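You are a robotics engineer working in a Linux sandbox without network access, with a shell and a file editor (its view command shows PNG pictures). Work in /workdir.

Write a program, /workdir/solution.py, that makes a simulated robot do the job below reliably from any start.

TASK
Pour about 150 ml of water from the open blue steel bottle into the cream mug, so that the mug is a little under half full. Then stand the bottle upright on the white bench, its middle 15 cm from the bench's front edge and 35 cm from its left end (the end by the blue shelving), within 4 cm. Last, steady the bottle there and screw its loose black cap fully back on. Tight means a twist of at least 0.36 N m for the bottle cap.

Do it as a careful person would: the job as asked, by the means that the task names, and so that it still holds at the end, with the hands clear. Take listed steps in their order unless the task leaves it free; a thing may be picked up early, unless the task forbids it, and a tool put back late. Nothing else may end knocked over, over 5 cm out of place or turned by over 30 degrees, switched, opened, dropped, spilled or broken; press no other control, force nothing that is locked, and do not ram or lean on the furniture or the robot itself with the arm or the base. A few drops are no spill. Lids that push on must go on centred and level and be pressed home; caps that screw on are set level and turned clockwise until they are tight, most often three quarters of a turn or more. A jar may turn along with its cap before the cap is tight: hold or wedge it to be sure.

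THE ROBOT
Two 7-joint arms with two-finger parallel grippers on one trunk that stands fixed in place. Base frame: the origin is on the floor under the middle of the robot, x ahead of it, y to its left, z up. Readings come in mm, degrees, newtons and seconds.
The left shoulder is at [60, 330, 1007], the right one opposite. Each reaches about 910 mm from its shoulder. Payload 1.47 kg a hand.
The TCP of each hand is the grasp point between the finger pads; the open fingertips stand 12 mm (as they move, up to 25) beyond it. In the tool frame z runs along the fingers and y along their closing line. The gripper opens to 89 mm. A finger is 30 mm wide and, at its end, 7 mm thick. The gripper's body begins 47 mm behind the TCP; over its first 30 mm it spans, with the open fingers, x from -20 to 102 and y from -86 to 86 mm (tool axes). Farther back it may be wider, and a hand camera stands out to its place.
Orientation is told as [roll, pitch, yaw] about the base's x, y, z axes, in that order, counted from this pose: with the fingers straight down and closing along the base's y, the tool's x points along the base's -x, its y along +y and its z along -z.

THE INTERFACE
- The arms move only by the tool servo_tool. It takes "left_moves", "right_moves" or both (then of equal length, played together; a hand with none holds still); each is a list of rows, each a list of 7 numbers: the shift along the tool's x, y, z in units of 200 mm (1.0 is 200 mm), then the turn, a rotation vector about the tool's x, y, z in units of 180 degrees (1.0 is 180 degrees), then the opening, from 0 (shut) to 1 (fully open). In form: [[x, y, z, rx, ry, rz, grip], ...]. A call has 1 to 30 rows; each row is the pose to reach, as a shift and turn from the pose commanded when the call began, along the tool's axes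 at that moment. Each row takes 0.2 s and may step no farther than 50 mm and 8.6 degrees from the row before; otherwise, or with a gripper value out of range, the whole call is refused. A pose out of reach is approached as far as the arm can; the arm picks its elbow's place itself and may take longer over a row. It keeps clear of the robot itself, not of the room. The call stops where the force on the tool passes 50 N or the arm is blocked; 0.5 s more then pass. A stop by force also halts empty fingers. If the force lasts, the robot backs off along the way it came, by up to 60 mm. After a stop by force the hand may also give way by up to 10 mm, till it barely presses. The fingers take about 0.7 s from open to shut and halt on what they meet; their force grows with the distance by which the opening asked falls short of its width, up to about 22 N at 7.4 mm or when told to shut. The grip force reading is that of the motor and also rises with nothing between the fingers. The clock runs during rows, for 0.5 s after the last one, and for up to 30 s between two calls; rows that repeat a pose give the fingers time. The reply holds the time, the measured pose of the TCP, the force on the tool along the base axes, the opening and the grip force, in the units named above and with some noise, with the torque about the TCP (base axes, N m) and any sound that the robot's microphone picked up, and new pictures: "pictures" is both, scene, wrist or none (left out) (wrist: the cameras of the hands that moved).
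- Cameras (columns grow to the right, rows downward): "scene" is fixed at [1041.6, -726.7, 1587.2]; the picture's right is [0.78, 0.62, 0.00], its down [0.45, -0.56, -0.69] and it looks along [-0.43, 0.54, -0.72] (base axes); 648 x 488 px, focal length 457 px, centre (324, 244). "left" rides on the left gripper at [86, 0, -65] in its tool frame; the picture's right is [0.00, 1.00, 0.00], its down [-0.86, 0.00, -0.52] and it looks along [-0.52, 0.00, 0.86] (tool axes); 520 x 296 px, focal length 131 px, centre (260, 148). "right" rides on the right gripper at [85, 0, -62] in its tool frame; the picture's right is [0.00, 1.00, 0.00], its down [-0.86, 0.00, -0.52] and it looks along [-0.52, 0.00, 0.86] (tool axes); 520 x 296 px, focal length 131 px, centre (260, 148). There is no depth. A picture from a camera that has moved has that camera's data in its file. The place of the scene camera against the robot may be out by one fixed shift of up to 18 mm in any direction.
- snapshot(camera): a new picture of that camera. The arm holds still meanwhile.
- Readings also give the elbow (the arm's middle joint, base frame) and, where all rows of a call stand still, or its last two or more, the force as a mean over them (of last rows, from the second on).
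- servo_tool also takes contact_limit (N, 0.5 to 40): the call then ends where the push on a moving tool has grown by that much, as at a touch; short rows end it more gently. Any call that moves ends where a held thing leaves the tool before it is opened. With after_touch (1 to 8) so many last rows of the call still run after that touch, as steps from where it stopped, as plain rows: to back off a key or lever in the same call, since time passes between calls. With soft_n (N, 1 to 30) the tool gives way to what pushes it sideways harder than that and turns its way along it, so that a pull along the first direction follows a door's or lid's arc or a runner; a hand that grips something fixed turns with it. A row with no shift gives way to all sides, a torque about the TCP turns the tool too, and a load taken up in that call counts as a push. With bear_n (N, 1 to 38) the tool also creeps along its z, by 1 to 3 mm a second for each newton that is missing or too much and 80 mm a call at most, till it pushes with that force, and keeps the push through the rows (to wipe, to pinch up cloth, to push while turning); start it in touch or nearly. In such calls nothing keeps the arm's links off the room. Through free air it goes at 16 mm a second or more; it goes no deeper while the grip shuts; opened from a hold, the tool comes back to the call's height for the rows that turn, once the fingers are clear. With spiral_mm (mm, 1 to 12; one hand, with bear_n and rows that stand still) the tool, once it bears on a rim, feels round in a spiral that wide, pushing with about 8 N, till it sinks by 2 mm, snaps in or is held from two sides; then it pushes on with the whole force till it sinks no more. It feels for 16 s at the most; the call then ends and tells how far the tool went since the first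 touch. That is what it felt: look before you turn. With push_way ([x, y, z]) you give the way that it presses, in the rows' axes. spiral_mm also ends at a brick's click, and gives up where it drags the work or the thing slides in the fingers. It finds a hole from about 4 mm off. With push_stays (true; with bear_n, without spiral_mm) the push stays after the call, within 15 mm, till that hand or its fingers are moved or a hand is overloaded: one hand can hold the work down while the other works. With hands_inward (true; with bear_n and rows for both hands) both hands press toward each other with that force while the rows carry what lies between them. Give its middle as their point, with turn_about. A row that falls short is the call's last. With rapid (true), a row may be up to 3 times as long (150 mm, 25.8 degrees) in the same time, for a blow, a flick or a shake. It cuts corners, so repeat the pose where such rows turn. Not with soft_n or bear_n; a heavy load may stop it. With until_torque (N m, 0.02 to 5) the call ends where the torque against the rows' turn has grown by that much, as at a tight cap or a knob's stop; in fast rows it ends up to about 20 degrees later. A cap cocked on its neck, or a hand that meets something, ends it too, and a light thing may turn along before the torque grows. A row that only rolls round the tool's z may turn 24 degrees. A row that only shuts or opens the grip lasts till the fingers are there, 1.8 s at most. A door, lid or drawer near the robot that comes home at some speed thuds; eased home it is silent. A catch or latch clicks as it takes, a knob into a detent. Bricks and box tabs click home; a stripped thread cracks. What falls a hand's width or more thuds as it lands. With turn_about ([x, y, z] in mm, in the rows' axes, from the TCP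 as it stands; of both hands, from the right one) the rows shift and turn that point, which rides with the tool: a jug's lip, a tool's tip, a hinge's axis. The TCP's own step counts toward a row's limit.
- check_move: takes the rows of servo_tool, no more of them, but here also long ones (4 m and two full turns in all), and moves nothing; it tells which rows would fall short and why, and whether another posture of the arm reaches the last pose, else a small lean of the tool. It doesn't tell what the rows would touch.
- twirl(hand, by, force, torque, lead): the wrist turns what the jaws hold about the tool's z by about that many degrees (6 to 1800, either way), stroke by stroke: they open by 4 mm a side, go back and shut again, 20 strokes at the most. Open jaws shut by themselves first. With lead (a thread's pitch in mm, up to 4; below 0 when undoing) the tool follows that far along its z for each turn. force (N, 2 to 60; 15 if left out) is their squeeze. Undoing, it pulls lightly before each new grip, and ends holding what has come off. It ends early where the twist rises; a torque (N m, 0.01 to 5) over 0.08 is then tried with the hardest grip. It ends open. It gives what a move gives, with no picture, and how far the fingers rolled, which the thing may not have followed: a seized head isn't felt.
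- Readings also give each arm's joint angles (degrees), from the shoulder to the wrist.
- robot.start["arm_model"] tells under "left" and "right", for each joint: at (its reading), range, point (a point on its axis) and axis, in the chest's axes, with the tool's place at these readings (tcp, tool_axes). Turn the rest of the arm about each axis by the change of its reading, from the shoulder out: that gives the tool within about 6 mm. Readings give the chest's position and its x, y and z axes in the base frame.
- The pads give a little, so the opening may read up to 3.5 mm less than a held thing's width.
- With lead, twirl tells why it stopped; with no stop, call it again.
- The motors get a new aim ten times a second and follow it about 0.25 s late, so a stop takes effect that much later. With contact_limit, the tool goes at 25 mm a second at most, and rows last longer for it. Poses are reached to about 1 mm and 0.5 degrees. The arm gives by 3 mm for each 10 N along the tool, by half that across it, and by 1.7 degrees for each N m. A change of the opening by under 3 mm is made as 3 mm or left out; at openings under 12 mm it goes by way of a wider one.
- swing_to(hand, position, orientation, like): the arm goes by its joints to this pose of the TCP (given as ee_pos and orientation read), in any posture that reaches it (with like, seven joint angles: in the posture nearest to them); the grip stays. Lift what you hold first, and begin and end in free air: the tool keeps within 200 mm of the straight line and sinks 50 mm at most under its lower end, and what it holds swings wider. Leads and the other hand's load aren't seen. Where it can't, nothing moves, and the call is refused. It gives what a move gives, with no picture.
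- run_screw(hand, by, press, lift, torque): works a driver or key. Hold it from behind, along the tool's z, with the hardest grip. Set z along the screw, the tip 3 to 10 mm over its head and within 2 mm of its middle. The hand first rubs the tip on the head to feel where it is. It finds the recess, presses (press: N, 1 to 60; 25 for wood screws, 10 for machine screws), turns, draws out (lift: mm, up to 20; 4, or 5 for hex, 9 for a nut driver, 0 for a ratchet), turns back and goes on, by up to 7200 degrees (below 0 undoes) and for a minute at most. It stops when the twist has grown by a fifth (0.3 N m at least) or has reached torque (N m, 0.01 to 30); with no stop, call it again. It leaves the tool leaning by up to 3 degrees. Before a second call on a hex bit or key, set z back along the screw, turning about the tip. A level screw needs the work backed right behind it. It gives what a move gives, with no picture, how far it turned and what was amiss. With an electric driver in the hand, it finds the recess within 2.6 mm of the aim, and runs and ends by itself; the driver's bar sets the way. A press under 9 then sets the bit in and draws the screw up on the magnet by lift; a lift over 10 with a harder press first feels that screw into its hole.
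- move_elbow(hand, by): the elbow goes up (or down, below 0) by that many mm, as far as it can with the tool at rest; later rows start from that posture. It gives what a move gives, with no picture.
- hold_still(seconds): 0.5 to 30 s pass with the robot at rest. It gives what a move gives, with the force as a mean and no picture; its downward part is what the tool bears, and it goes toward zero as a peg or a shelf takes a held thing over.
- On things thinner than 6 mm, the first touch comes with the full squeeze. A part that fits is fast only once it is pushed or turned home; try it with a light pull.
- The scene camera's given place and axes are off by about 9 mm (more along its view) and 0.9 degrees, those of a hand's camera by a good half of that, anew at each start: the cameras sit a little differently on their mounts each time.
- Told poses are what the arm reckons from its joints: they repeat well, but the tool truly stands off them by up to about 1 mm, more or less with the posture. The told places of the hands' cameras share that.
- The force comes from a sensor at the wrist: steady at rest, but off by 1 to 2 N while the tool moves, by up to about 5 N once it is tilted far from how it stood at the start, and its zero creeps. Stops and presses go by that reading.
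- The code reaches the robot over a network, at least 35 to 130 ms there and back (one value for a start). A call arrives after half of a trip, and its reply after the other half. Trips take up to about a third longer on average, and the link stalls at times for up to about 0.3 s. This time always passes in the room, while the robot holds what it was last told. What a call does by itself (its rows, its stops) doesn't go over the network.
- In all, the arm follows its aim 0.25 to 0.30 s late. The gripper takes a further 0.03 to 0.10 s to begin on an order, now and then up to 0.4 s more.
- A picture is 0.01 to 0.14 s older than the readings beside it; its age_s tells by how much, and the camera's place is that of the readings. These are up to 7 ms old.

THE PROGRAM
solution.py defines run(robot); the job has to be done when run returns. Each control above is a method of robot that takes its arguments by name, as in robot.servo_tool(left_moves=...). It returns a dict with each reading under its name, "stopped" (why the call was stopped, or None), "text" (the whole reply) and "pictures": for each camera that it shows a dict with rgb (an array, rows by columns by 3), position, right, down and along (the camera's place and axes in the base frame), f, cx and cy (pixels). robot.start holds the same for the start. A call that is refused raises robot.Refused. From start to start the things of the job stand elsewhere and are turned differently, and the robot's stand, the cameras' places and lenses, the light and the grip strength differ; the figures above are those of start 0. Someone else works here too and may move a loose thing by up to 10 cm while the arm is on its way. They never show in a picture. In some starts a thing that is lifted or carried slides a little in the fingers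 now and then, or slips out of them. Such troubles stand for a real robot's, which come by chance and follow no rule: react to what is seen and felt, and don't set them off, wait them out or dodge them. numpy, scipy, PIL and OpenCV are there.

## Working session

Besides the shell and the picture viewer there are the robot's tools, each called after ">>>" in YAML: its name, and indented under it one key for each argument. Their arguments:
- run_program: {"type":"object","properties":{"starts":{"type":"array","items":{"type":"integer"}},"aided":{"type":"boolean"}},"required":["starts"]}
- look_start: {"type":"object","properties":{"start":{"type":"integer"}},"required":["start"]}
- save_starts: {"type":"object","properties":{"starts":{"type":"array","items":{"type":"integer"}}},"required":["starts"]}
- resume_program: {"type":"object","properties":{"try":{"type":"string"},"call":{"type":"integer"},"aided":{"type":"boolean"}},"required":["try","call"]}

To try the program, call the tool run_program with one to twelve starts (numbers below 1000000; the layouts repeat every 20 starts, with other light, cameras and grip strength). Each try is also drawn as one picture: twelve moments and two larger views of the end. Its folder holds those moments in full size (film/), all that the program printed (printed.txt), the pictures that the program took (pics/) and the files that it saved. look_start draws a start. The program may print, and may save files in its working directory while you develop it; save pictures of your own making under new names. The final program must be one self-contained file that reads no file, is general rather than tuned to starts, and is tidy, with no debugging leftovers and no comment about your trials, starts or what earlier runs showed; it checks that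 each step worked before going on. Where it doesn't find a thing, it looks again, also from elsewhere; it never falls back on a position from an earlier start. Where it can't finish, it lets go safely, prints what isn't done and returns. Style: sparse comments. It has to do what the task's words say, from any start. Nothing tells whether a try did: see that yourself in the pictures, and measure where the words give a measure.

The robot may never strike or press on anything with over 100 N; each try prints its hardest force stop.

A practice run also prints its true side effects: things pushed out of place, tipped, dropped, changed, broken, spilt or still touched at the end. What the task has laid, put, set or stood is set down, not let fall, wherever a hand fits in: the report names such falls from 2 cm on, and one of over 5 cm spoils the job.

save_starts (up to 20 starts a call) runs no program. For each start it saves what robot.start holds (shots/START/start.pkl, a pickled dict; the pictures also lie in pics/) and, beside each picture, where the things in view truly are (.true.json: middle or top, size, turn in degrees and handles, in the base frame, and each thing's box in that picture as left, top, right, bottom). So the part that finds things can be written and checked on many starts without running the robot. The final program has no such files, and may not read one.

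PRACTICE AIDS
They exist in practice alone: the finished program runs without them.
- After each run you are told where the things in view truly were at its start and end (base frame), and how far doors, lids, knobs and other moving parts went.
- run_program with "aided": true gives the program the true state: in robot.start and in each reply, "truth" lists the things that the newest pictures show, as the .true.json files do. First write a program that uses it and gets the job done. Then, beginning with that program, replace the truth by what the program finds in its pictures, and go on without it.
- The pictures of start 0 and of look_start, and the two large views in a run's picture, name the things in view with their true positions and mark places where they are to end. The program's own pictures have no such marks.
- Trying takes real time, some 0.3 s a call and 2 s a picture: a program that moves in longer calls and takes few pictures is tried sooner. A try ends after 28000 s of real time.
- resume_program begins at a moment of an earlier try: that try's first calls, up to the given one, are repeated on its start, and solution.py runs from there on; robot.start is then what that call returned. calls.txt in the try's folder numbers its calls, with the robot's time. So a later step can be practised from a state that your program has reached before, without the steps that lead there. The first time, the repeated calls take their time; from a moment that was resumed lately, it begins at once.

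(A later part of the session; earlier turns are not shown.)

View /tmp/m_scene0.png

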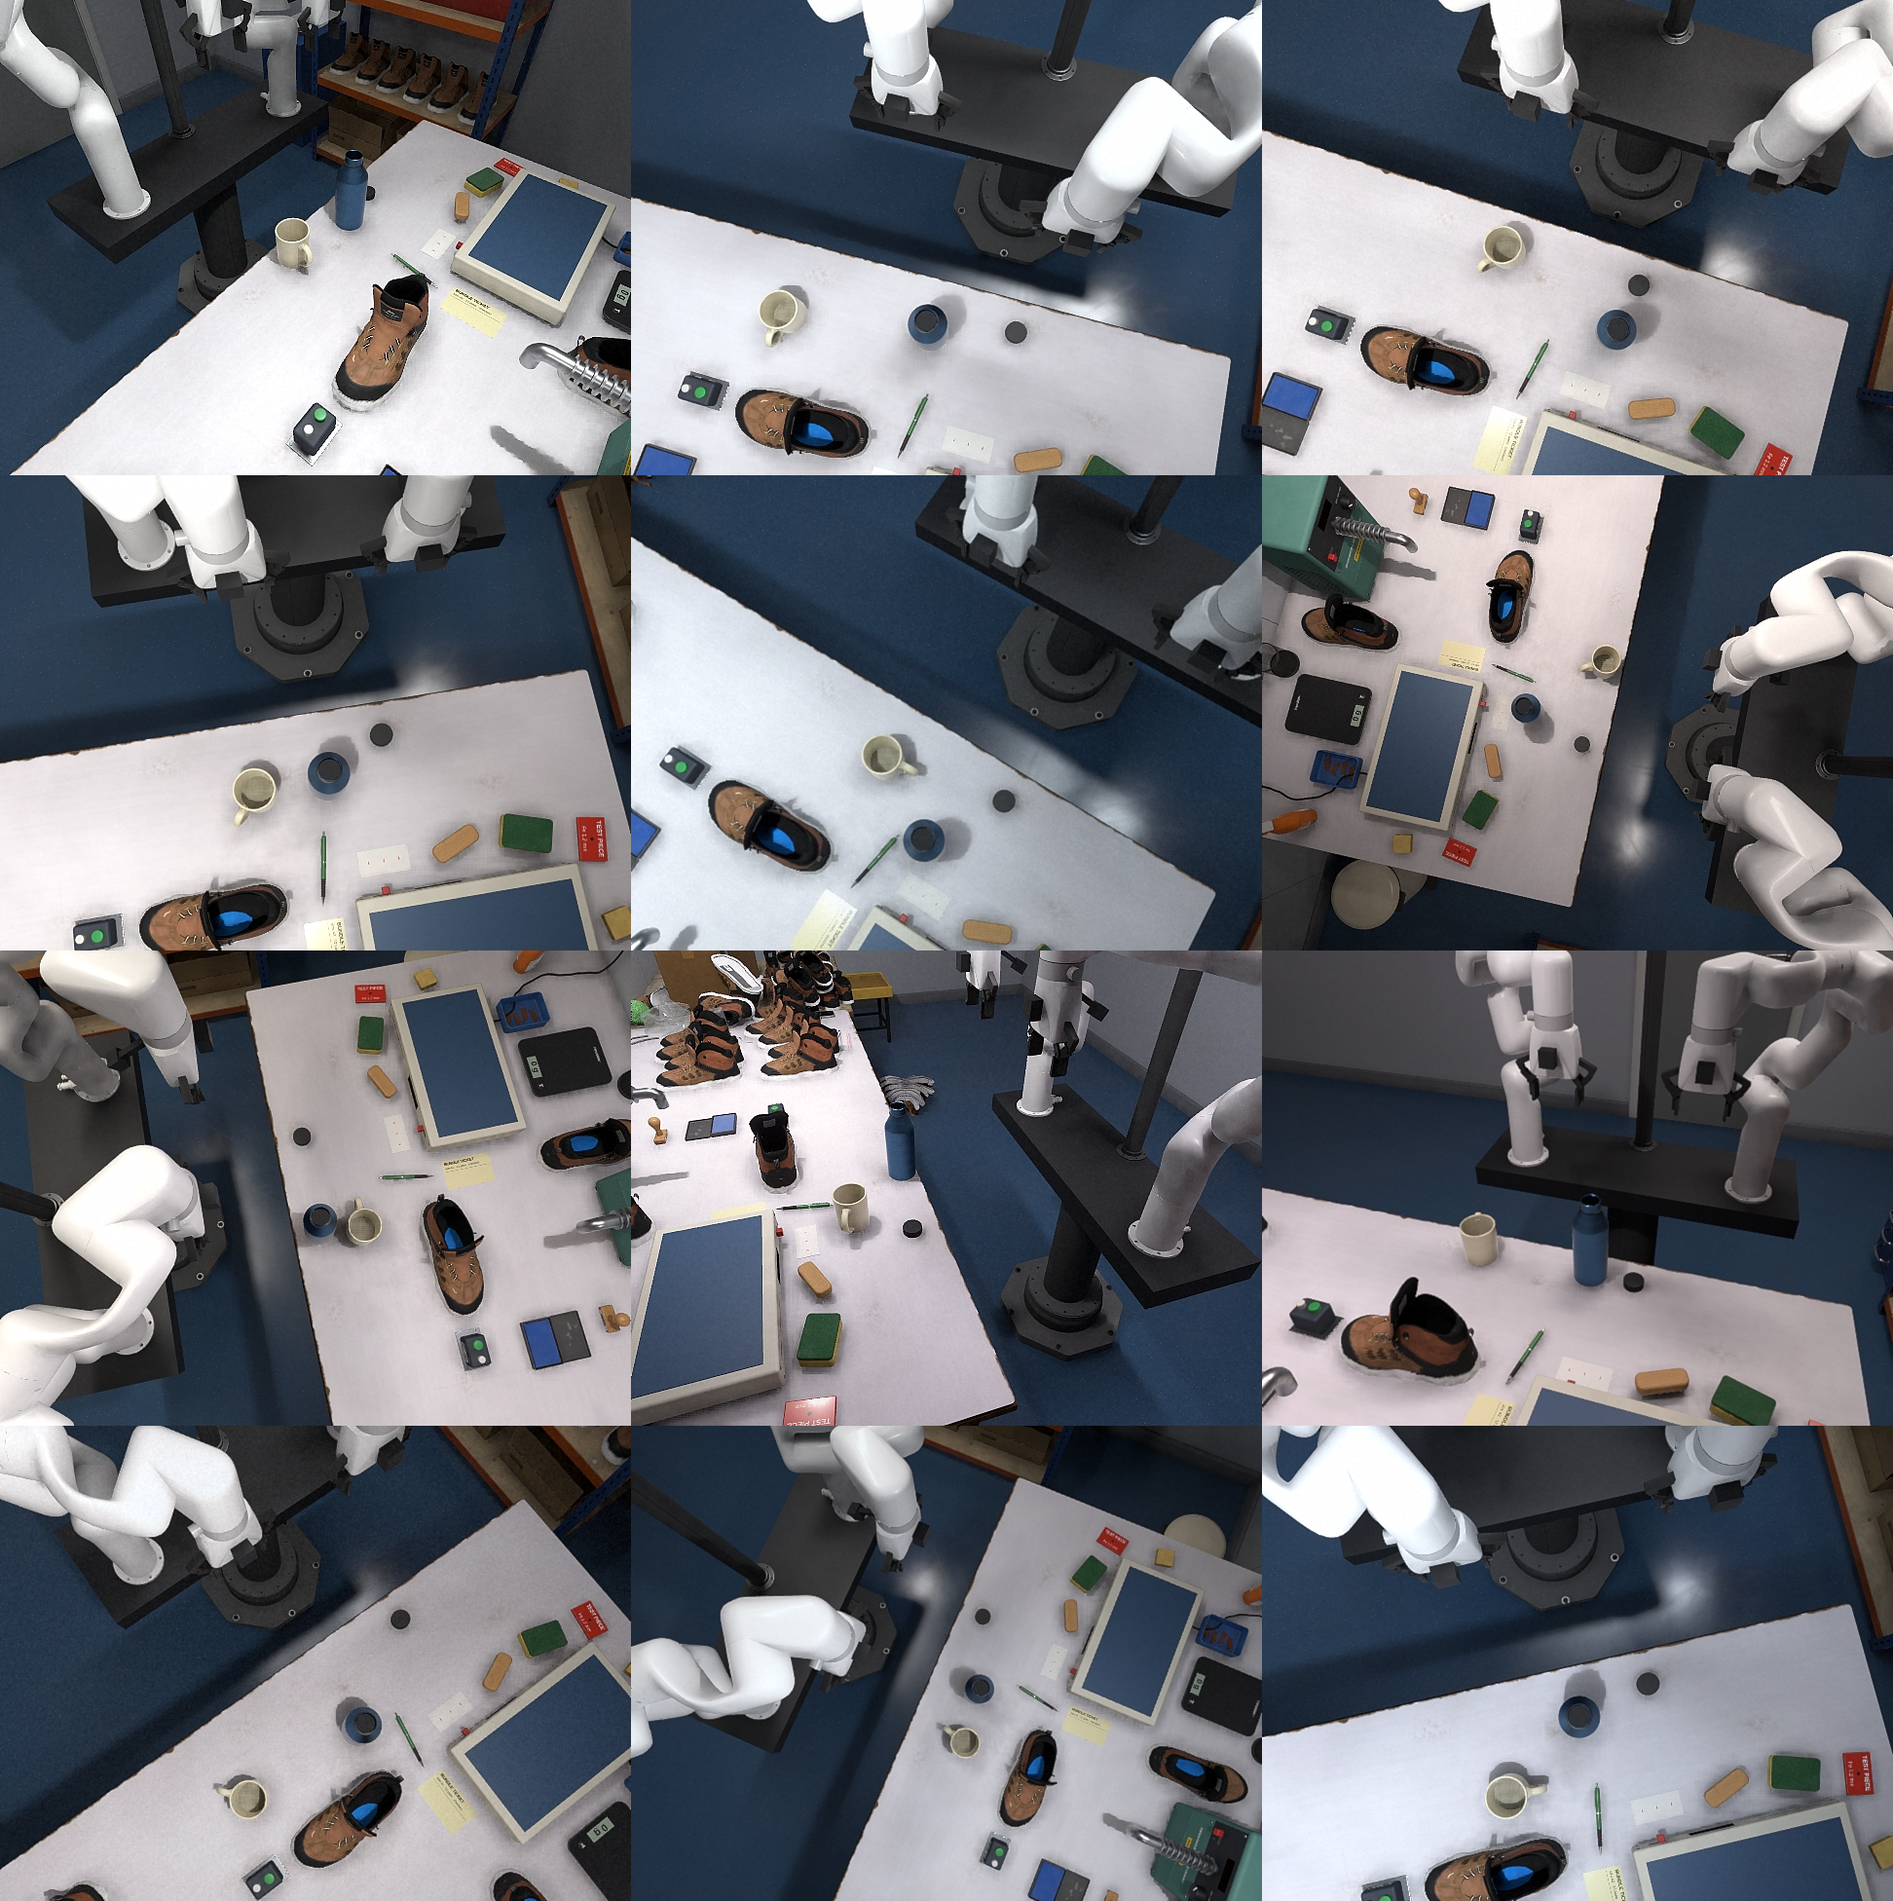

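View /tmp/m_left0.png

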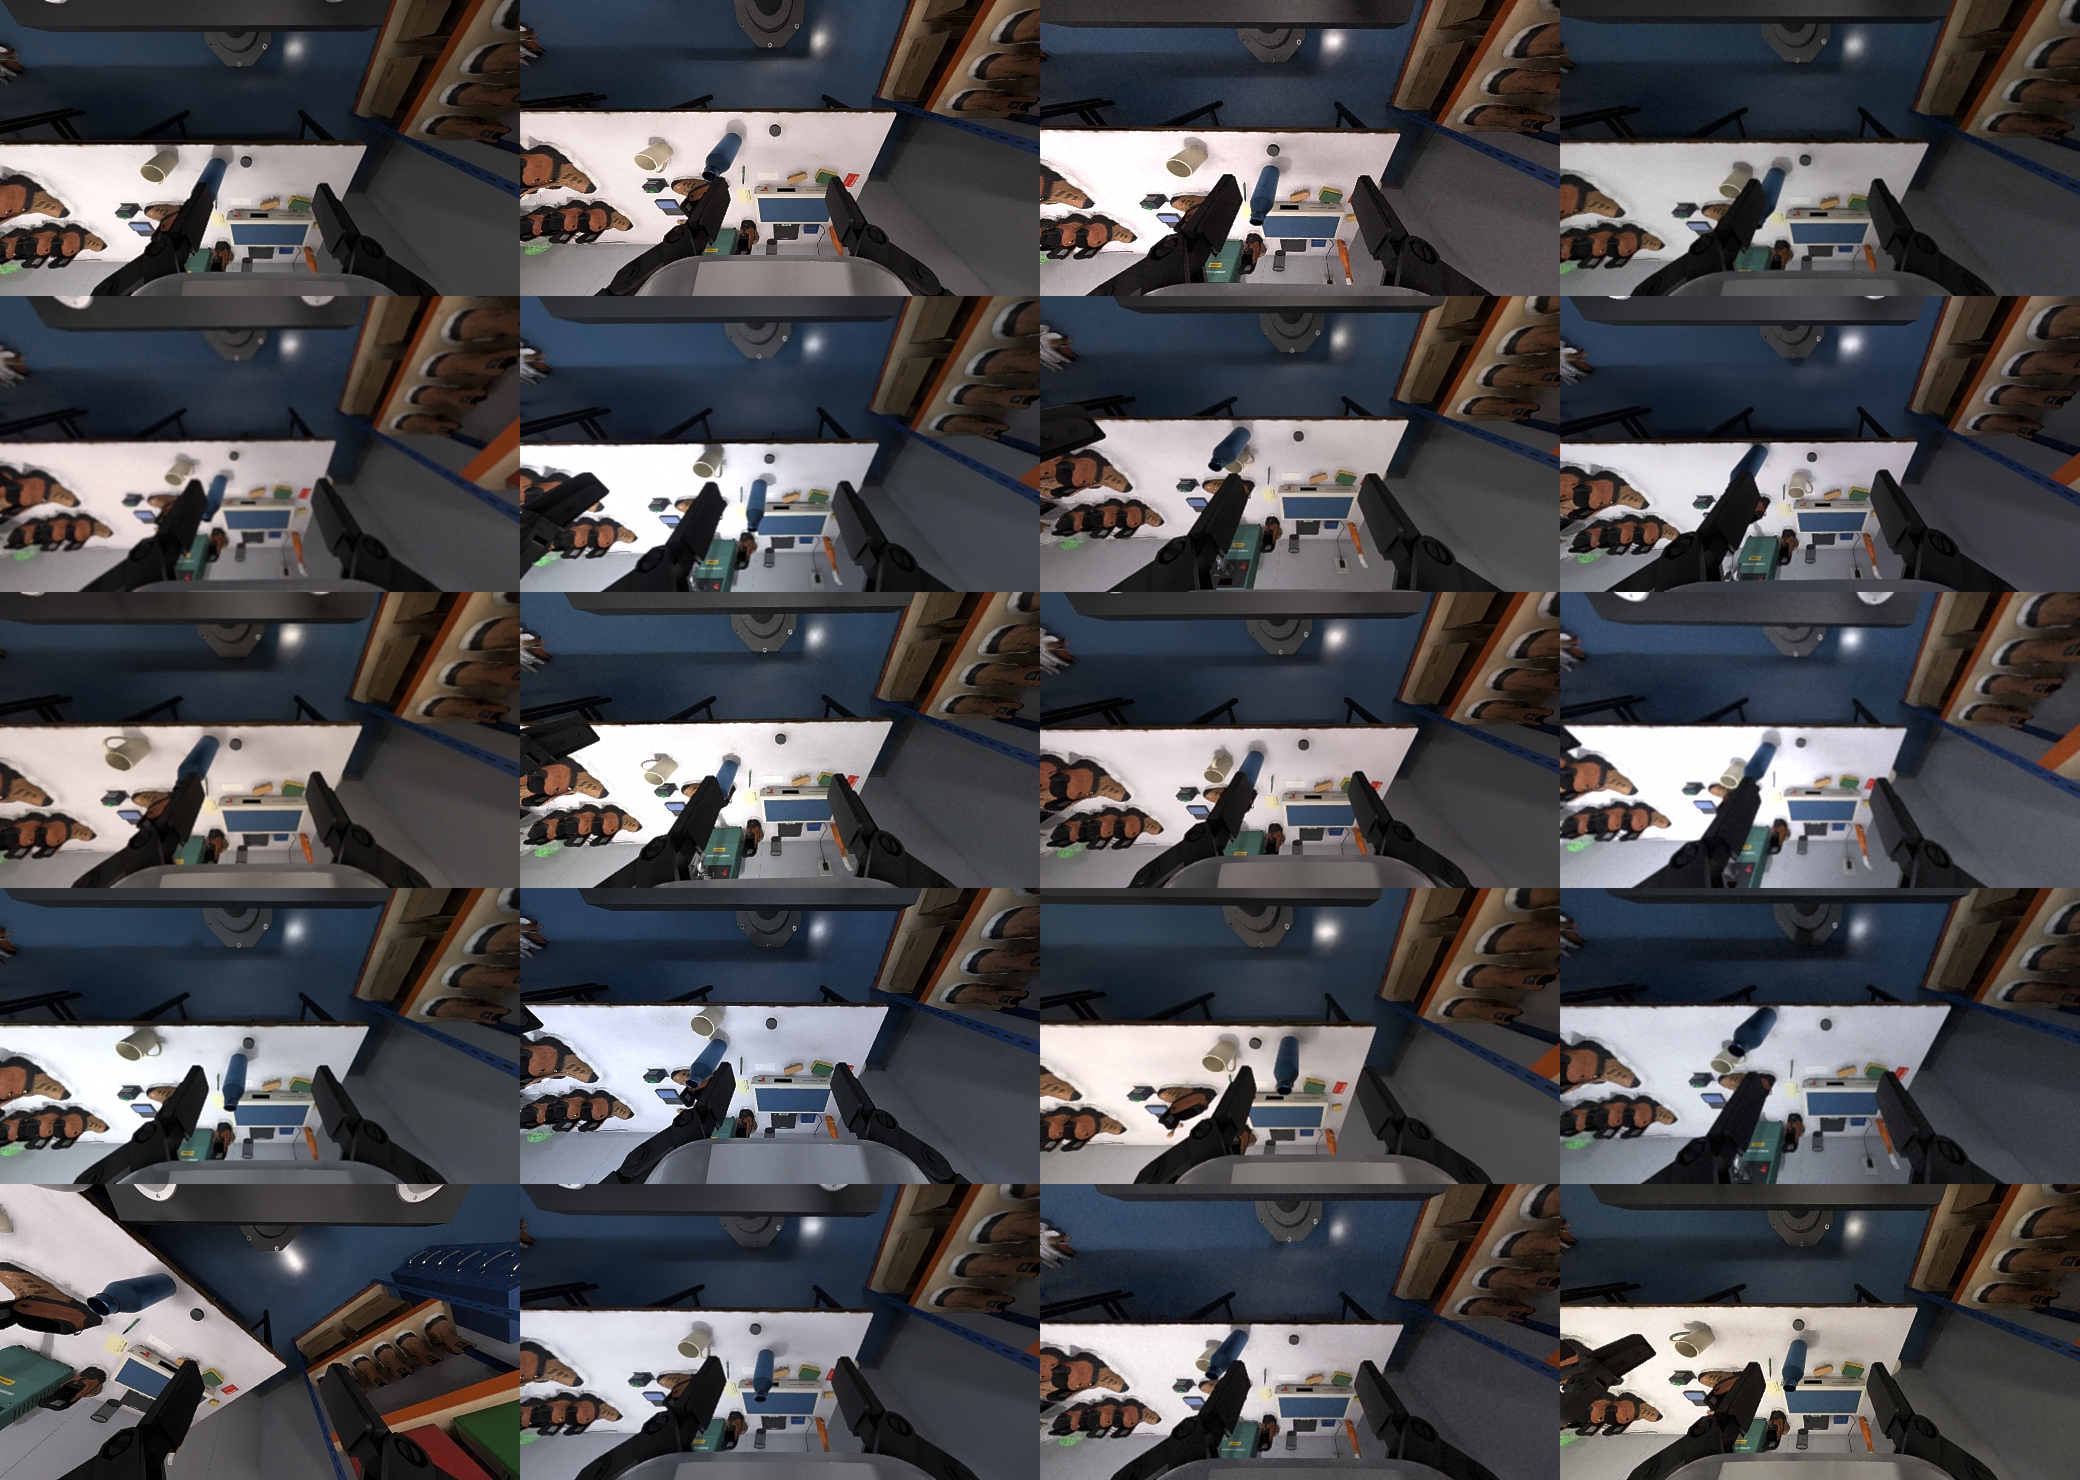

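View /tmp/m_scene1.png

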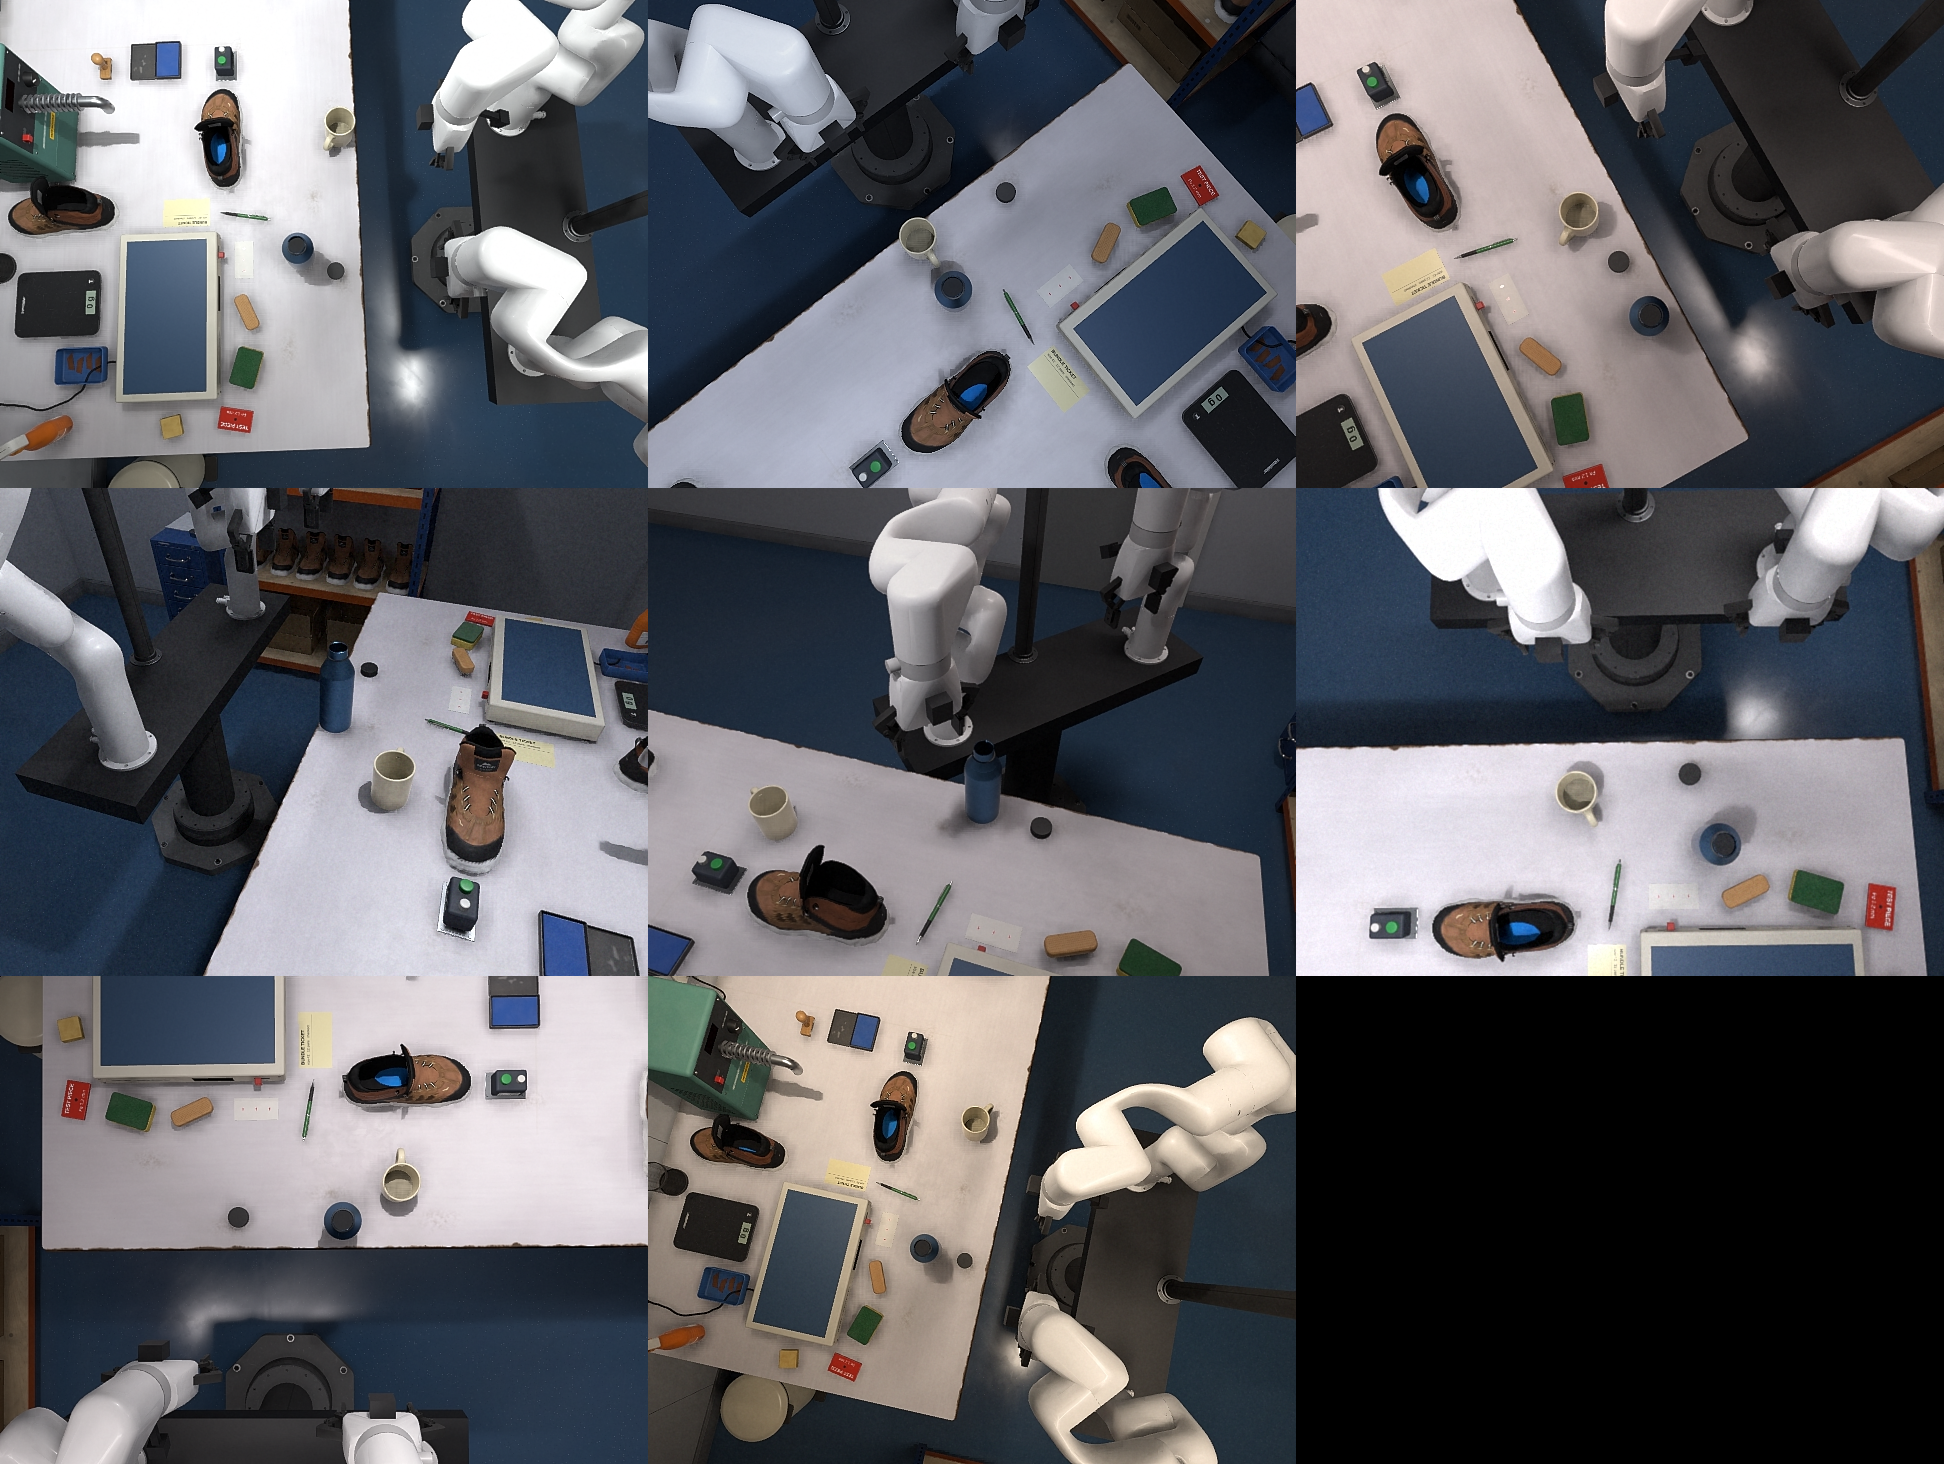

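>>> look_start:
  start: 16

```text
time: 0.0
left_ee_pos: [315.6, -55.9, 1164.2]
left_orientation: [0.0, 0.0, 0.0]
left_force: [0.0, 0.0, 0.0]
left_wrist_torque: [0.0, 0.0, 0.0]
left_finger_gap: 88.8
left_grasp_force: 0.0
left_joint angles: [52.9, 0.3, 3.6, 84.0, 0.0, 95.8, -123.5]
left_elbow: [90.1, 285.0, 1299.9]
right_ee_pos: [384.4, -512.7, 1125.8]
right_orientation: [0.0, 0.0, 0.0]
right_force: [0.0, 0.0, 0.0]
right_wrist_torque: [0.0, 0.0, 0.0]
right_finger_gap: 88.8
right_grasp_force: 0.0
right_joint angles: [-65.9, -22.7, 28.0, 110.1, 10.4, 90.2, 140.2]
right_elbow: [54.1, -256.2, 1295.3]
chest position: [-0.1, 0.2, 1007.2]
chest axes: [[1.0, 0.0002, 0.0], [-0.0002, 1.0, 0.0], [0.0, 0.0, 1.0]]
pictures: runs/002_start16/pics/000_scene.png, runs/002_start16/pics/000_right.png, runs/002_start16/pics/000_left.png
```

View /workdir/runs/002_start16/pics/000_scene.png

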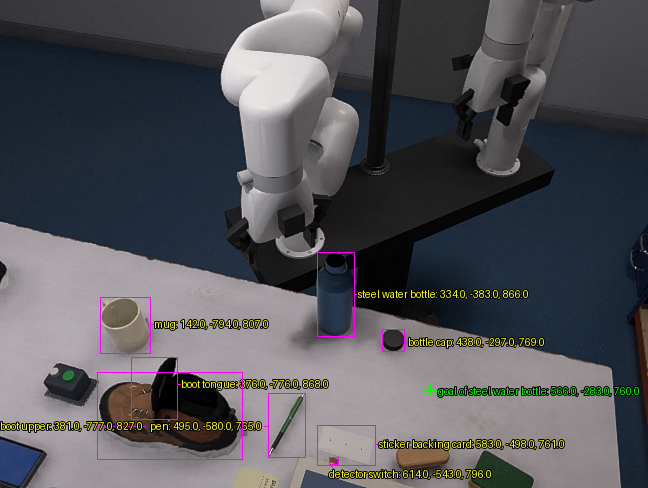

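```bash
mkdir -p /workdir/dev && cd /workdir/dev && cat > base.py <<'EOF'
import math
import numpy as np
import cv2
from scipy.spatial.transform import Rotation as Rot
from scipy.optimize import least_squares

UP = np.array([0.0, 0.0, 1.0])
FINGERS_DOWN = np.diag([-1.0, 1.0, -1.0])

def rotvec(v):
    return Rot.from_rotvec(v).as_matrix()

def turn(axis, deg):
    return rotvec(np.asarray(axis, float) * math.radians(deg))

def logrot(R):
    return Rot.from_matrix(R).as_rotvec()

def heading(deg):
    return np.array([math.cos(math.radians(deg)), math.sin(math.radians(deg)), 0.0])

def from_rpy(rpy):
    return Rot.from_euler("xyz", rpy, degrees=True).as_matrix() @ FINGERS_DOWN

def to_rpy(R):
    import warnings
    with warnings.catch_warnings():
        warnings.simplefilter("ignore")
        return [float(a) for a in Rot.from_matrix(R @ FINGERS_DOWN).as_euler("xyz", degrees=True)]

def side_axes(az):
    z = heading(az)
    return np.column_stack([UP, np.cross(z, UP), z])

def down_axes(yaw):
    return turn(UP, yaw) @ FINGERS_DOWN

class Kin:
    def __init__(self, model, chest):
        self.at = np.array(model["at"], float)
        ax = np.array(model["axis"], float)
        self.axis = ax / np.linalg.norm(ax, axis=1)[:, None]
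        self.point = np.array(model["point"], float) + chest
        self.lo, self.hi = np.array(model["range"], float).T
        self.tcp = np.array(model["tcp"], float) + chest
        u, _, vt = np.linalg.svd(np.array(model["tool_axes"], float).T)
        self.axes = u @ vt
        self.K = np.array([[[0, -a[2], a[1]], [a[2], 0, -a[0]], [-a[1], a[0], 0]] for a in self.axis])
        self.KK = self.K @ self.K

    def fk(self, q):
        d = np.radians(np.asarray(q, float) - self.at)
        J = np.eye(3) + np.sin(d)[:, None, None] * self.K + (1 - np.cos(d))[:, None, None] * self.KK
        R, t = np.eye(3), np.zeros(3)
        pts, axs = np.empty((7, 3)), np.empty((7, 3))
        for i in range(7):
            pts[i] = R @ self.point[i] + t
            axs[i] = R @ self.axis[i]
            R = R @ J[i]
            t = pts[i] - R @ self.point[i]
        return R @ self.tcp + t, R @ self.axes, pts, axs

    def ik(self, p, R, q, steps=60):
        q = np.array(q, float)
        for _ in range(steps):
            tp, tR, pts, axs = self.fk(q)
            e = np.r_[(p - tp) / 300, logrot(R @ tR.T)]
            n = np.linalg.norm(e)
            if n < 1e-3:
                return q
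            J = np.vstack([np.cross(axs, tp - pts).T / 300, axs.T])
            dq = J.T @ np.linalg.solve(J @ J.T + 1e-3 * np.eye(6), e * min(1, 0.5 / n))
            q = np.clip(q + np.degrees(dq), self.lo, self.hi)
        return None
EOF
cat > t1.py <<'EOF'
from base import *
import pickle
np.set_printoptions(precision=0,suppress=True,linewidth=200)
d=pickle.load(open('../shots/0/start.pkl','rb'))
for h in ['right','left']:
    k=Kin(d['arm_model'][h],np.array(d['chest position']))
    p,R,pts,axs=k.fk(np.zeros(7)); print(p,R.round(2),pts,axs.round(2),sep='\n')
k=Kin(d['arm_model']['right'],np.array(d['chest position']))
rng=np.random.default_rng(0)
for az in [0,30,60]:
    print('az',az)
    for i in range(25):
        q=k.ik(np.array([591,-17,870.]),side_axes(az),rng.uniform(k.lo,k.hi)*0.7)
        if q is not None:
            p,R,pts,axs=k.fk(q)
            if pts[3][2]>1000: print(q,'elbow',pts[3],'wrist',pts[4])
EOF
python3 t1.py
```

```text
[ -41. -330. 1889.]
[[-1.  0. -0.]
 [-0. -1.  0.]
 [-0.  0.  1.]]
[[  60. -330. 1007.]
 [  60. -330. 1007.]
 [  60. -330. 1300.]
 [ 113. -330. 1300.]
 [  35. -330. 1642.]
 [  35. -330. 1642.]
 [ -41. -330. 1739.]]
[[ 0.  0.  1.]
 [-0.  1.  0.]
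 [-0. -0.  1.]
 [-0.  1.  0.]
 [-0.  0.  1.]
 [-0.  1. -0.]
 [-0.  0.  1.]]
[ -41.  330. 1889.]
[[-1. -0.  0.]
 [ 0. -1. -0.]
 [ 0. -0.  1.]]
[[  60.  330. 1007.]
 [  60.  330. 1007.]
 [  60.  330. 1300.]
 [ 113.  330. 1300.]
 [  35.  330. 1642.]
 [  35.  330. 1642.]
 [ -41.  330. 1739.]]
[[ 0.  0. -1.]
 [ 0.  1.  0.]
 [-0.  0. -1.]
 [ 0.  1.  0.]
 [-0.  0. -1.]
 [ 0.  1.  0.]
 [-0.  0. -1.]]
az 0
[ -23.   74.   67.  130. -175.  103.  118.] elbow [ 344. -396. 1068.] wrist [344. -84. 906.]
[-27.  85.  70. 130. 175. 103. 109.] elbow [ 344. -419. 1013.] wrist [344. -89. 894.]
[   1.   44.   46.  128. -148.   92.  146.] elbow [ 288. -289. 1193.] wrist [344. -60. 933.]
[   7.   40.   40.  127. -145.   89.  149.] elbow [ 275. -271. 1204.] wrist [344. -56. 935.]
[   2.   43.   44.  127. -147.   91.  146.] elbow [ 285. -285. 1196.] wrist [344. -59. 933.]
[ 44.  60.   6. 107.  47. -85. -14.] elbow [ 259. -133. 1109.] wrist [344.   1. 796.]
[ -23.   74.   67.  130. -175.  103.  118.] elbow [ 344. -396. 1068.] wrist [344. -84. 906.]
[ 61.  60. -14. 109.  56. -74.  -2.] elbow [ 206.  -91. 1108.] wrist [344. -14. 794.]
az 30
[-125.  -60.  152.  122.   10.  -85.   23.] elbow [ 239. -117. 1112.] wrist [ 392. -166.  800.]
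[ 71.  71. -47. 123.  16. -81.  43.] elbow [ 189.  -69. 1068.] wrist [ 403. -185.  815.]
[ 65.  66. -39. 122.  13. -83.  35.] elbow [ 210.  -87. 1089.] wrist [ 399. -178.  808.]
[ -4.  33.  33. 133. 175.  70. 164.] elbow [ 258. -316. 1229.] wrist [ 387. -158.  943.]
[-141.  -56.  171.  121.    4.  -86.    7.] elbow [ 277. -167. 1129.] wrist [ 382. -149.  795.]
[ 175.  -67. -139.  122.  -13.  -83.  -37.] elbow [ 348. -320. 1084.] wrist [ 354. -101.  810.]
az 60
[-12.  64.  27. 112. -59. -66.  -6.] elbow [ 342. -363. 1096.] wrist [ 461. -227.  795.]
[ 174.  -61. -159.  111.  -57.  -70.   -2.] elbow [ 341. -339. 1104.] wrist [ 465. -229.  794.]
[-18.  67.  34. 113. -61. -61. -10.] elbow [ 342. -389. 1083.] wrist [ 456. -224.  795.]
[-37.  83.  54. 117. -66. -40. -28.] elbow [ 322. -472. 1010.] wrist [ 437. -213.  803.]
[ 149.  -77. -132.  115.  -66.  -47.  -22.] elbow [ 332. -448. 1039.] wrist [ 444. -217.  799.]
[  9.  59.   4. 109. -50. -79.   7.] elbow [ 334. -284. 1113.] wrist [ 475. -235.  795.]
[-25.  72.  42. 114. -64. -53. -16.] elbow [ 338. -422. 1062.] wrist [ 449. -220.  797.]
```

```bash
cd /workdir/dev && cat > t2.py <<'EOF'
from base import *
import pickle
np.set_printoptions(precision=0,suppress=True,linewidth=200)
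d=pickle.load(open('../shots/0/start.pkl','rb'))
k=Kin(d['arm_model']['right'],np.array(d['chest position']))
rng=np.random.default_rng(0)
for P in ([591,-17,878.],[488,-119,878.],[650,200,878]):
  for az in [0,30,60,90]:
   for t in [0,15]:
    R=side_axes(az)@turn(UP,180)@turn([0,1,0],t)
    best=[]
    for i in range(40):
        q=k.ik(np.array(P),R,rng.uniform(k.lo,k.hi)*0.7)
        if q is not None:
            p,R_,pts,axs=k.fk(q)
            if pts[3][2]>1050 and pts[4][2]>850 and q[1]>-30 and abs(q[0])<120: best.append((min(np.minimum(q-k.lo,k.hi-q)),q,pts[3],pts[4]))
    best.sort(key=lambda b:-b[0])
    print(P,'az',az,t,R[:,2].round(2)*100,*(best[0] if best else []))
EOF
python3 t2.py
```

```text
[591, -17, 878.0] az 0 0 [100.   0.   0.] 58.791660454548364 [ 100.   55.  -60.  120. -116.   40.    3.] [  61.  -71. 1153.] [344. -13. 954.]
[591, -17, 878.0] az 0 15 [ 97.  -0. -26.] 55.39519458179991 [  94.   42.  -59.  119. -120.   27.   -8.] [  89. -110. 1205.] [ 372.  -27. 1015.]
[591, -17, 878.0] az 30 0 [87. 50.  0.] 6.082160846240242 [  84.   41.  -51.  132. -169.   66.   27.] [ 123. -116. 1204.] [ 360. -111.  946.]
[591, -17, 878.0] az 30 15 [ 84.  48. -26.] 27.045748840283153 [  82.   69.  -64.  130.   -5.  -68. -119.] [ 145.  -57. 1089.] [ 409. -198.  906.]
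[591, -17, 878.0] az 60 0 [50. 87.  0.] 56.5528357580135 [-39.  54.  59. 121. 118.  41.  -5.] [ 287. -453. 1156.] [ 473. -234.  954.]
[591, -17, 878.0] az 60 15 [ 48.  84. -26.] 52.25517668831719 [-25.  35.  49. 121. 123.  34.  12.] [ 254. -376. 1228.] [ 468. -199. 1014.]
[591, -17, 878.0] az 90 0 [  0. 100.   0.] 74.53778238510937 [ 12.  43.  -5. 103.  99.  88.  34.] [ 295. -286. 1184.] [ 549. -264.  941.]
[591, -17, 878.0] az 90 15 [  0.  97. -26.] 75.71969049846071 [  9.  36.   1. 105.  88.  71.  41.] [ 270. -294. 1214.] [ 541. -240.  997.]
[488, -119, 878.0] az 0 0 [100.   0.   0.] 31.24210252263532 [ 117.   41.  -65.  150. -121.   54.   11.] [   6. -122. 1213.] [ 241. -105.  953.]
[488, -119, 878.0] az 0 15 [ 97.  -0. -26.] 30.604234318819806 [ 118.   19.  -75.  150. -129.   45.   -7.] [  55. -212. 1280.] [ 269. -128. 1015.]
[488, -119, 878.0] az 30 0 [87. 50.  0.] 7.256762936591315 [-19.  15.  38. 161. 168.  81.  -7.] [ 181. -338. 1279.] [ 279. -251.  953.]
[488, -119, 878.0] az 30 15 [ 84.  48. -26.] 3.932206408458569 [ 10.  35.  13. 157.  -7. -85. 171.] [ 265. -283. 1218.] [ 259. -238.  869.]
[488, -119, 878.0] az 60 0 [50. 87.  0.] 33.399525860103296 [-47.  27.  47. 148. 113.  67.   4.] [ 200. -426. 1251.] [ 360. -330.  954.]
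[488, -119, 878.0] az 60 15 [ 48.  84. -26.] 40.08859937250338 [-74.  73.  84. 137. 135.   1. -37.] [ 188. -587. 1086.] [ 416. -335. 1000.]
[488, -119, 878.0] az 90 0 [  0. 100.   0.] 54.59271429689579 [ 25.  36. -33. 126.  95. 108.  23.] [ 259. -268. 1220.] [ 458. -366.  948.]
[488, -119, 878.0] az 90 15 [  0.  97. -26.] 51.29239849875006 [ -1.  20.  -0. 130.  81.  78.  31.] [ 211. -334. 1263.] [ 449. -340. 1005.]
[650, 200, 878] az 0 0 [100.   0.   0.] 55.061303710248204 [  66.   63.  -20.   70. -102.   55.  -40.] [ 191.  -78. 1096.] [403. 152. 937.]
[650, 200, 878] az 0 15 [ 97.  -0. -26.] 60.404062309974414 [ 64.  58. -20.  71. -88.  42. -54.] [ 197.  -92. 1122.] [423. 139. 985.]
[650, 200, 878] az 30 0 [87. 50.  0.] 28.3208531008207 [  81.   67.  -51.   82. -147.   34.   20.] [ 143.  -57. 1092.] [423.  99. 949.]
[650, 200, 878] az 30 15 [ 84.  48. -26.] 25.434837033898077 [  50.   49.   -9.   79. -150.   24.  -18.] [ 231. -139. 1159.] [ 471.   70. 1012.]
[650, 200, 878] az 60 0 [50. 87.  0.] 41.9189852218133 [  2.  67.  51.  80. 133.  31.  -8.] [ 341. -278. 1090.] [535. -19. 953.]
[650, 200, 878] az 60 15 [ 48.  84. -26.] 39.05631037260861 [ 35.  49.   6.  80. 136.  28.  30.] [ 267. -179. 1159.] [ 506.   27. 1005.]
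[650, 200, 878] az 90 0 [  0. 100.   0.] 52.78359362036363 [ 31.  65.  -5.  64. 112.  71.  49.] [ 310. -186. 1082.] [593. -47. 928.]
[650, 200, 878] az 90 15 [  0.  97. -26.] 58.16173573740262 [26. 60.  8. 65. 88. 54. 58.] [ 309. -202. 1109.] [585. -28. 980.]
```

```bash
cd /workdir/dev && cat > xarm.py <<'EOF'
class XArm:
    def __init__(self, robot, hand, st):
        self.r, self.h, self.st = robot, hand, st
        self.kin = Kin(robot.start["arm_model"][hand], np.array([0,0,1007.0])) if "arm_model" in robot.start else None
        self.grip = 1.0
    def get(self, k): return np.array(self.st["last"][self.h + "_" + k], float)
    @property
    def p(self): return self.get("ee_pos")
    @property
    def R(self): return from_rpy(self.get("orientation"))
    @property
    def q(self): return self.get("joint angles")
    def rows(self, poses, grip=None):
        p0, R0 = self.p, self.R
        g = self.grip if grip is None else grip
        return [[*(R0.T @ (p - p0) / 200), *(logrot(R0.T @ R) / np.pi), g] for p, R in poses]
    def servo(self, rows, **kw):
        rows = [[float(v) for v in r] for r in rows]
        o = self.r.servo_tool(**{self.h + "_moves": rows}, **kw)
        self.st["last"] = o
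        self.grip = rows[-1][6]
        return o
    def line(self, p, R=None, mm=30, deg=6, **kw):
        R = self.R if R is None else R
        p = np.array(p, float)
        while True:
            p0, R0 = self.p, self.R
            w = logrot(R0.T @ R)
            n = max(1, math.ceil(max(np.linalg.norm(p - p0) / mm, np.degrees(np.linalg.norm(w)) / deg)))
            poses = [(p0 + (p - p0) * i / n, R0 @ rotvec(w * i / n)) for i in range(1, min(n, 30) + 1)]
            k2 = dict(kw)
            if n > 30: k2.pop("pictures", None)
            o = self.servo(self.rows(poses), **k2)
            if n <= 30 or o["stopped"]: return o
    def setgrip(self, g, **kw):
        return self.servo([[0]*6 + [g]] * 2, **kw)
    def swing(self, p, R, like=None):
        kw = {} if like is None else {"like": [float(v) for v in like]}
        o = self.r.swing_to(hand=self.h, position=[float(v) for v in p], orientation=to_rpy(R), **kw)
        self.st["last"] = o
        return o
    def still(self, s):
        o = self.r.hold_still(seconds=s); self.st["last"] = o
        return o
    def show(self, tag=""):
        o = self.st["last"]; h = self.h
        print(tag, "t", o["time"], "p", o[h+"_ee_pos"], "rpy", o[h+"_orientation"], "F", o[h+"_force"], "M", o[h+"_wrist_torque"], "gap", o[h+"_finger_gap"], o[h+"_grasp_force"], "q", o[h+"_joint angles"], o["stopped"] or "")

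def cam_down(az, t=0):
    return side_axes(az) @ turn(UP, 180) @ turn([0, 1, 0], t)
def truth(o, name):
    for t in o.get("truth", []):
        if t["name"] == name: return t
def best_q(k, P, R, n=60, sign=None):
    rng = np.random.default_rng(0); best = []
    for i in range(n):
        q = k.ik(np.array(P), R, rng.uniform(k.lo, k.hi) * 0.7)
        if q is not None:
            p, R_, pts, axs = k.fk(q)
            if pts[3][2] > 1050 and pts[4][2] > 850 and q[1] > -30 and abs(q[0]) < 120: best.append((min(np.minimum(q - k.lo, k.hi - q)), q))
    best.sort(key=lambda b: -b[0])
    return best[0][1]
EOF
cat > e1.py <<'EOF'
def run(robot):
    st = {"last": robot.start}
    print(robot.start.get("truth"))
    A = XArm(robot, "right", st); L = XArm(robot, "left", st)
    for i in range(3):
        o = A.still(1.0); A.show("idle")
    print(o["text"]); print({k: v for k, v in o.items() if k not in ("text","pictures")})
    B = np.array([591, -17, 878.0]); az = 50
    R = cam_down(az); pre = B - 90 * heading(az)
    q = best_q(A.kin, pre + 200 * UP, R); print(q)
    o = A.swing(pre + 200 * UP, R, q); A.show("swing"); print(o["text"])
    A.still(1); A.show("still")
    for d in (30, 60, 90, 120, 90, 60, 30, 0):
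        A.line(pre + 200 * UP, R @ turn(UP, d), deg=8); A.still(1); A.show("roll%d" % d)
    robot.snapshot(camera="scene"); robot.snapshot(camera="left")
    A.line(pre + 30*UP, R); A.show("low")
    A.line(pre+10*UP, R, pictures="both"); A.show("pre")
    A.line(B, R, mm=15, contact_limit=5); A.show("at")
    A.setgrip(0, pictures="both"); A.show("grip")
    A.line(B + 120 * UP, R, mm=15); A.show("lift")
    for i in range(12):
        A.still(1.0 if i < 6 else 5); A.show("weigh")
    o = robot.snapshot(camera="scene"); print(o.get("truth"))
    robot.snapshot(camera="left"); robot.snapshot(camera="right")
EOF
cat > mk.sh <<'EOF'
#!/bin/bash
cd /workdir/dev; cat base.py xarm.py "$@" > ../solution.py
EOF
chmod +x mk.sh; ./mk.sh e1.py
```

```text
(no output)
```

>>> run_program:
  starts: [0]
  aided: true

```text
start 0: the program ran to its end; ended at 89 s after 43 calls; force stops 0; side effects: bottle is still touched; picture: runs/003_start0/film.png
truly, at the start (base frame, mm): steel water bottle middle [591.0, -17.0, 866.0], turned 102.0 degrees; mug middle [576.0, -208.0, 807.0], turned -16.0 degrees; white bench front top [635.0, -20.0, 760.0], turned -90.0 degrees; bottle cap middle [570.0, 100.0, 769.0], turned -90.0 degrees
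truly, at the end (base frame, mm): steel water bottle middle [590.0, -18.0, 986.0], turned 103.0 degrees; mug middle [576.0, -208.0, 807.0], turned -16.0 degrees; white bench front top [635.0, -20.0, 760.0], turned -90.0 degrees; bottle cap middle [570.0, 100.0, 769.0], turned -90.0 degrees; pen middle [810.0, -60.0, 765.0], turned -10.0 degrees; sticker backing card middle [815.0, 60.0, 761.0], turned -90.0 degrees; detector switch middle [868.0, 50.0, 796.0], slid to 0.0 (shut 0.0, open 16.0); nail brush middle [805.0, 200.0, 777.0], turned -66.0 degrees; boot tongue middle [864.0, -283.0, 868.0], turned to -0.0 degrees (shut 0.0, open 75.0); boot upper middle [869.0, -281.0, 827.0], turned -86.0 degrees
truly, parts that move: boot tongue turns from 0 (shut) to 75 (open) degrees: -0 at the start, -0 to -0 on the way, -0 at the end; detector switch slides from 0 (shut) to 16 (open) mm: 0 at the start, 0 to 0 on the way, 0 at the end
.6, -89.8, 167.8] F [-2.8, -2.6, -2.9] M [-0.21, 0.18, -0.08] gap 74.4 21.9 q [65.4, 13.8, -44.8, 132.0, 147.4, 61.6, 27.8] 
weigh t 66.0 p [590.4, -17.4, 997.7] rpy [-117.5, -89.8, 167.7] F [-2.7, -2.8, -3.0] M [-0.2, 0.17, -0.06] gap 74.4 22.1 q [65.4, 13.8, -44.8, 132.0, 147.4, 61.6, 27.8] 
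weigh t 71.5 p [590.4, -17.4, 997.7] rpy [-117.5, -89.8, 167.6] F [-2.7, -2.7, -3.0] M [-0.21, 0.18, -0.06] gap 74.4 21.9 q [65.4, 13.8, -44.8, 132.0, 147.4, 61.6, 27.8] 
weigh t 77.1 p [590.4, -17.4, 997.7] rpy [-117.6, -89.8, 167.7] F [-2.7, -2.8, -2.9] M [-0.21, 0.18, -0.05] gap 74.4 21.5 q [65.4, 13.8, -44.8, 132.0, 147.4, 61.6, 27.8] 
weigh t 82.7 p [590.4, -17.4, 997.7] rpy [-117.6, -89.8, 167.8] F [-2.9, -2.8, -3.0] M [-0.21, 0.17, -0.07] gap 74.4 22.2 q [65.4, 13.8, -44.8, 132.0, 147.4, 61.5, 27.8] 
weigh t 88.3 p [590.4, -17.4, 997.7] rpy [-117.5, -89.8, 167.6] F [-2.8, -2.8, -2.9] M [-0.22, 0.18, -0.05] gap 74.4 22.1 q [65.4, 13.8, -44.8, 132.0, 147.4, 61.6, 27.8] 
[{'name': 'steel water bottle', 'centre': [590.0, -18.0, 986.0], 'size': [76.0, 76.0, 213.0], 'yaw': 103.0, 'tilt': 0, 'foot_top_z': [879.0, 1092.0]}, {'name': 'mug', 'centre': [576.0, -208.0, 807.0], 'size': [116.0, 78.0, 95.0], 'yaw': -16.0, 'tilt': 0, 'foot_top_z': [760.0, 855.0], 'handles': [[628.0, -223.0, 815.0]]}, {'name': 'white bench front', 'top': [635.0, -20.0, 760.0], 'size': [1100.0, 230.0], 'yaw': -90.0}, {'name': 'bottle cap', 'centre': [570.0, 100.0, 769.0], 'size': [46.0, 46.0, 18.0], 'yaw': -90.0, 'tilt': 0, 'foot_top_z': [760.0, 778.0]}, {'name': 'pen', 'centre': [810.0, -60.0, 765.0], 'size': [142.0, 12.0, 10.0], 'yaw': -10.0, 'tilt': 0, 'foot_top_z': [760.0, 770.0]}, {'name': 'sticker backing card', 'centre': [815.0, 60.0, 761.0], 'size': [100.0, 50.0, 1.0], 'yaw': -90.0, 'tilt': 0, 'foot_top_z': [760.0, 761.0]}, {'name': 'detector switch', 'centre': [868.0, 50.0, 796.0], 'handles': [[867.0, 50.0, 796.0]], 'moves': 'slides', 'axis': [0.0, -1.0, 0.0], 'now': 0.0, 'shut_open': [0.0, 16.0]}, {'name': 'nail brush', 'centre': [805.0, 200.0, 777.0], 'size': [95.0, 36.0, 34.0], 'yaw': -66.0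, 'tilt': 0, 'foot_top_z': [760.0, 794.0]}, {'name': 'boot tongue', 'centre': [864.0, -283.0, 868.0], 'handles': [[861.0, -271.0, 906.0]], 'moves': 'turns', 'axis': [1.0, 0.07, 0.0], 'pivot': [869.0, -320.0, 823.0], 'now': -0.0, 'shut_open': [0.0, 75.0]}, {'name': 'boot upper', 'centre': [869.0, -281.0, 827.0], 'size': [295.0, 120.0, 134.0], 'yaw': -86.0, 'tilt': 0, 'foot_top_z': [760.0, 894.0]}]
```

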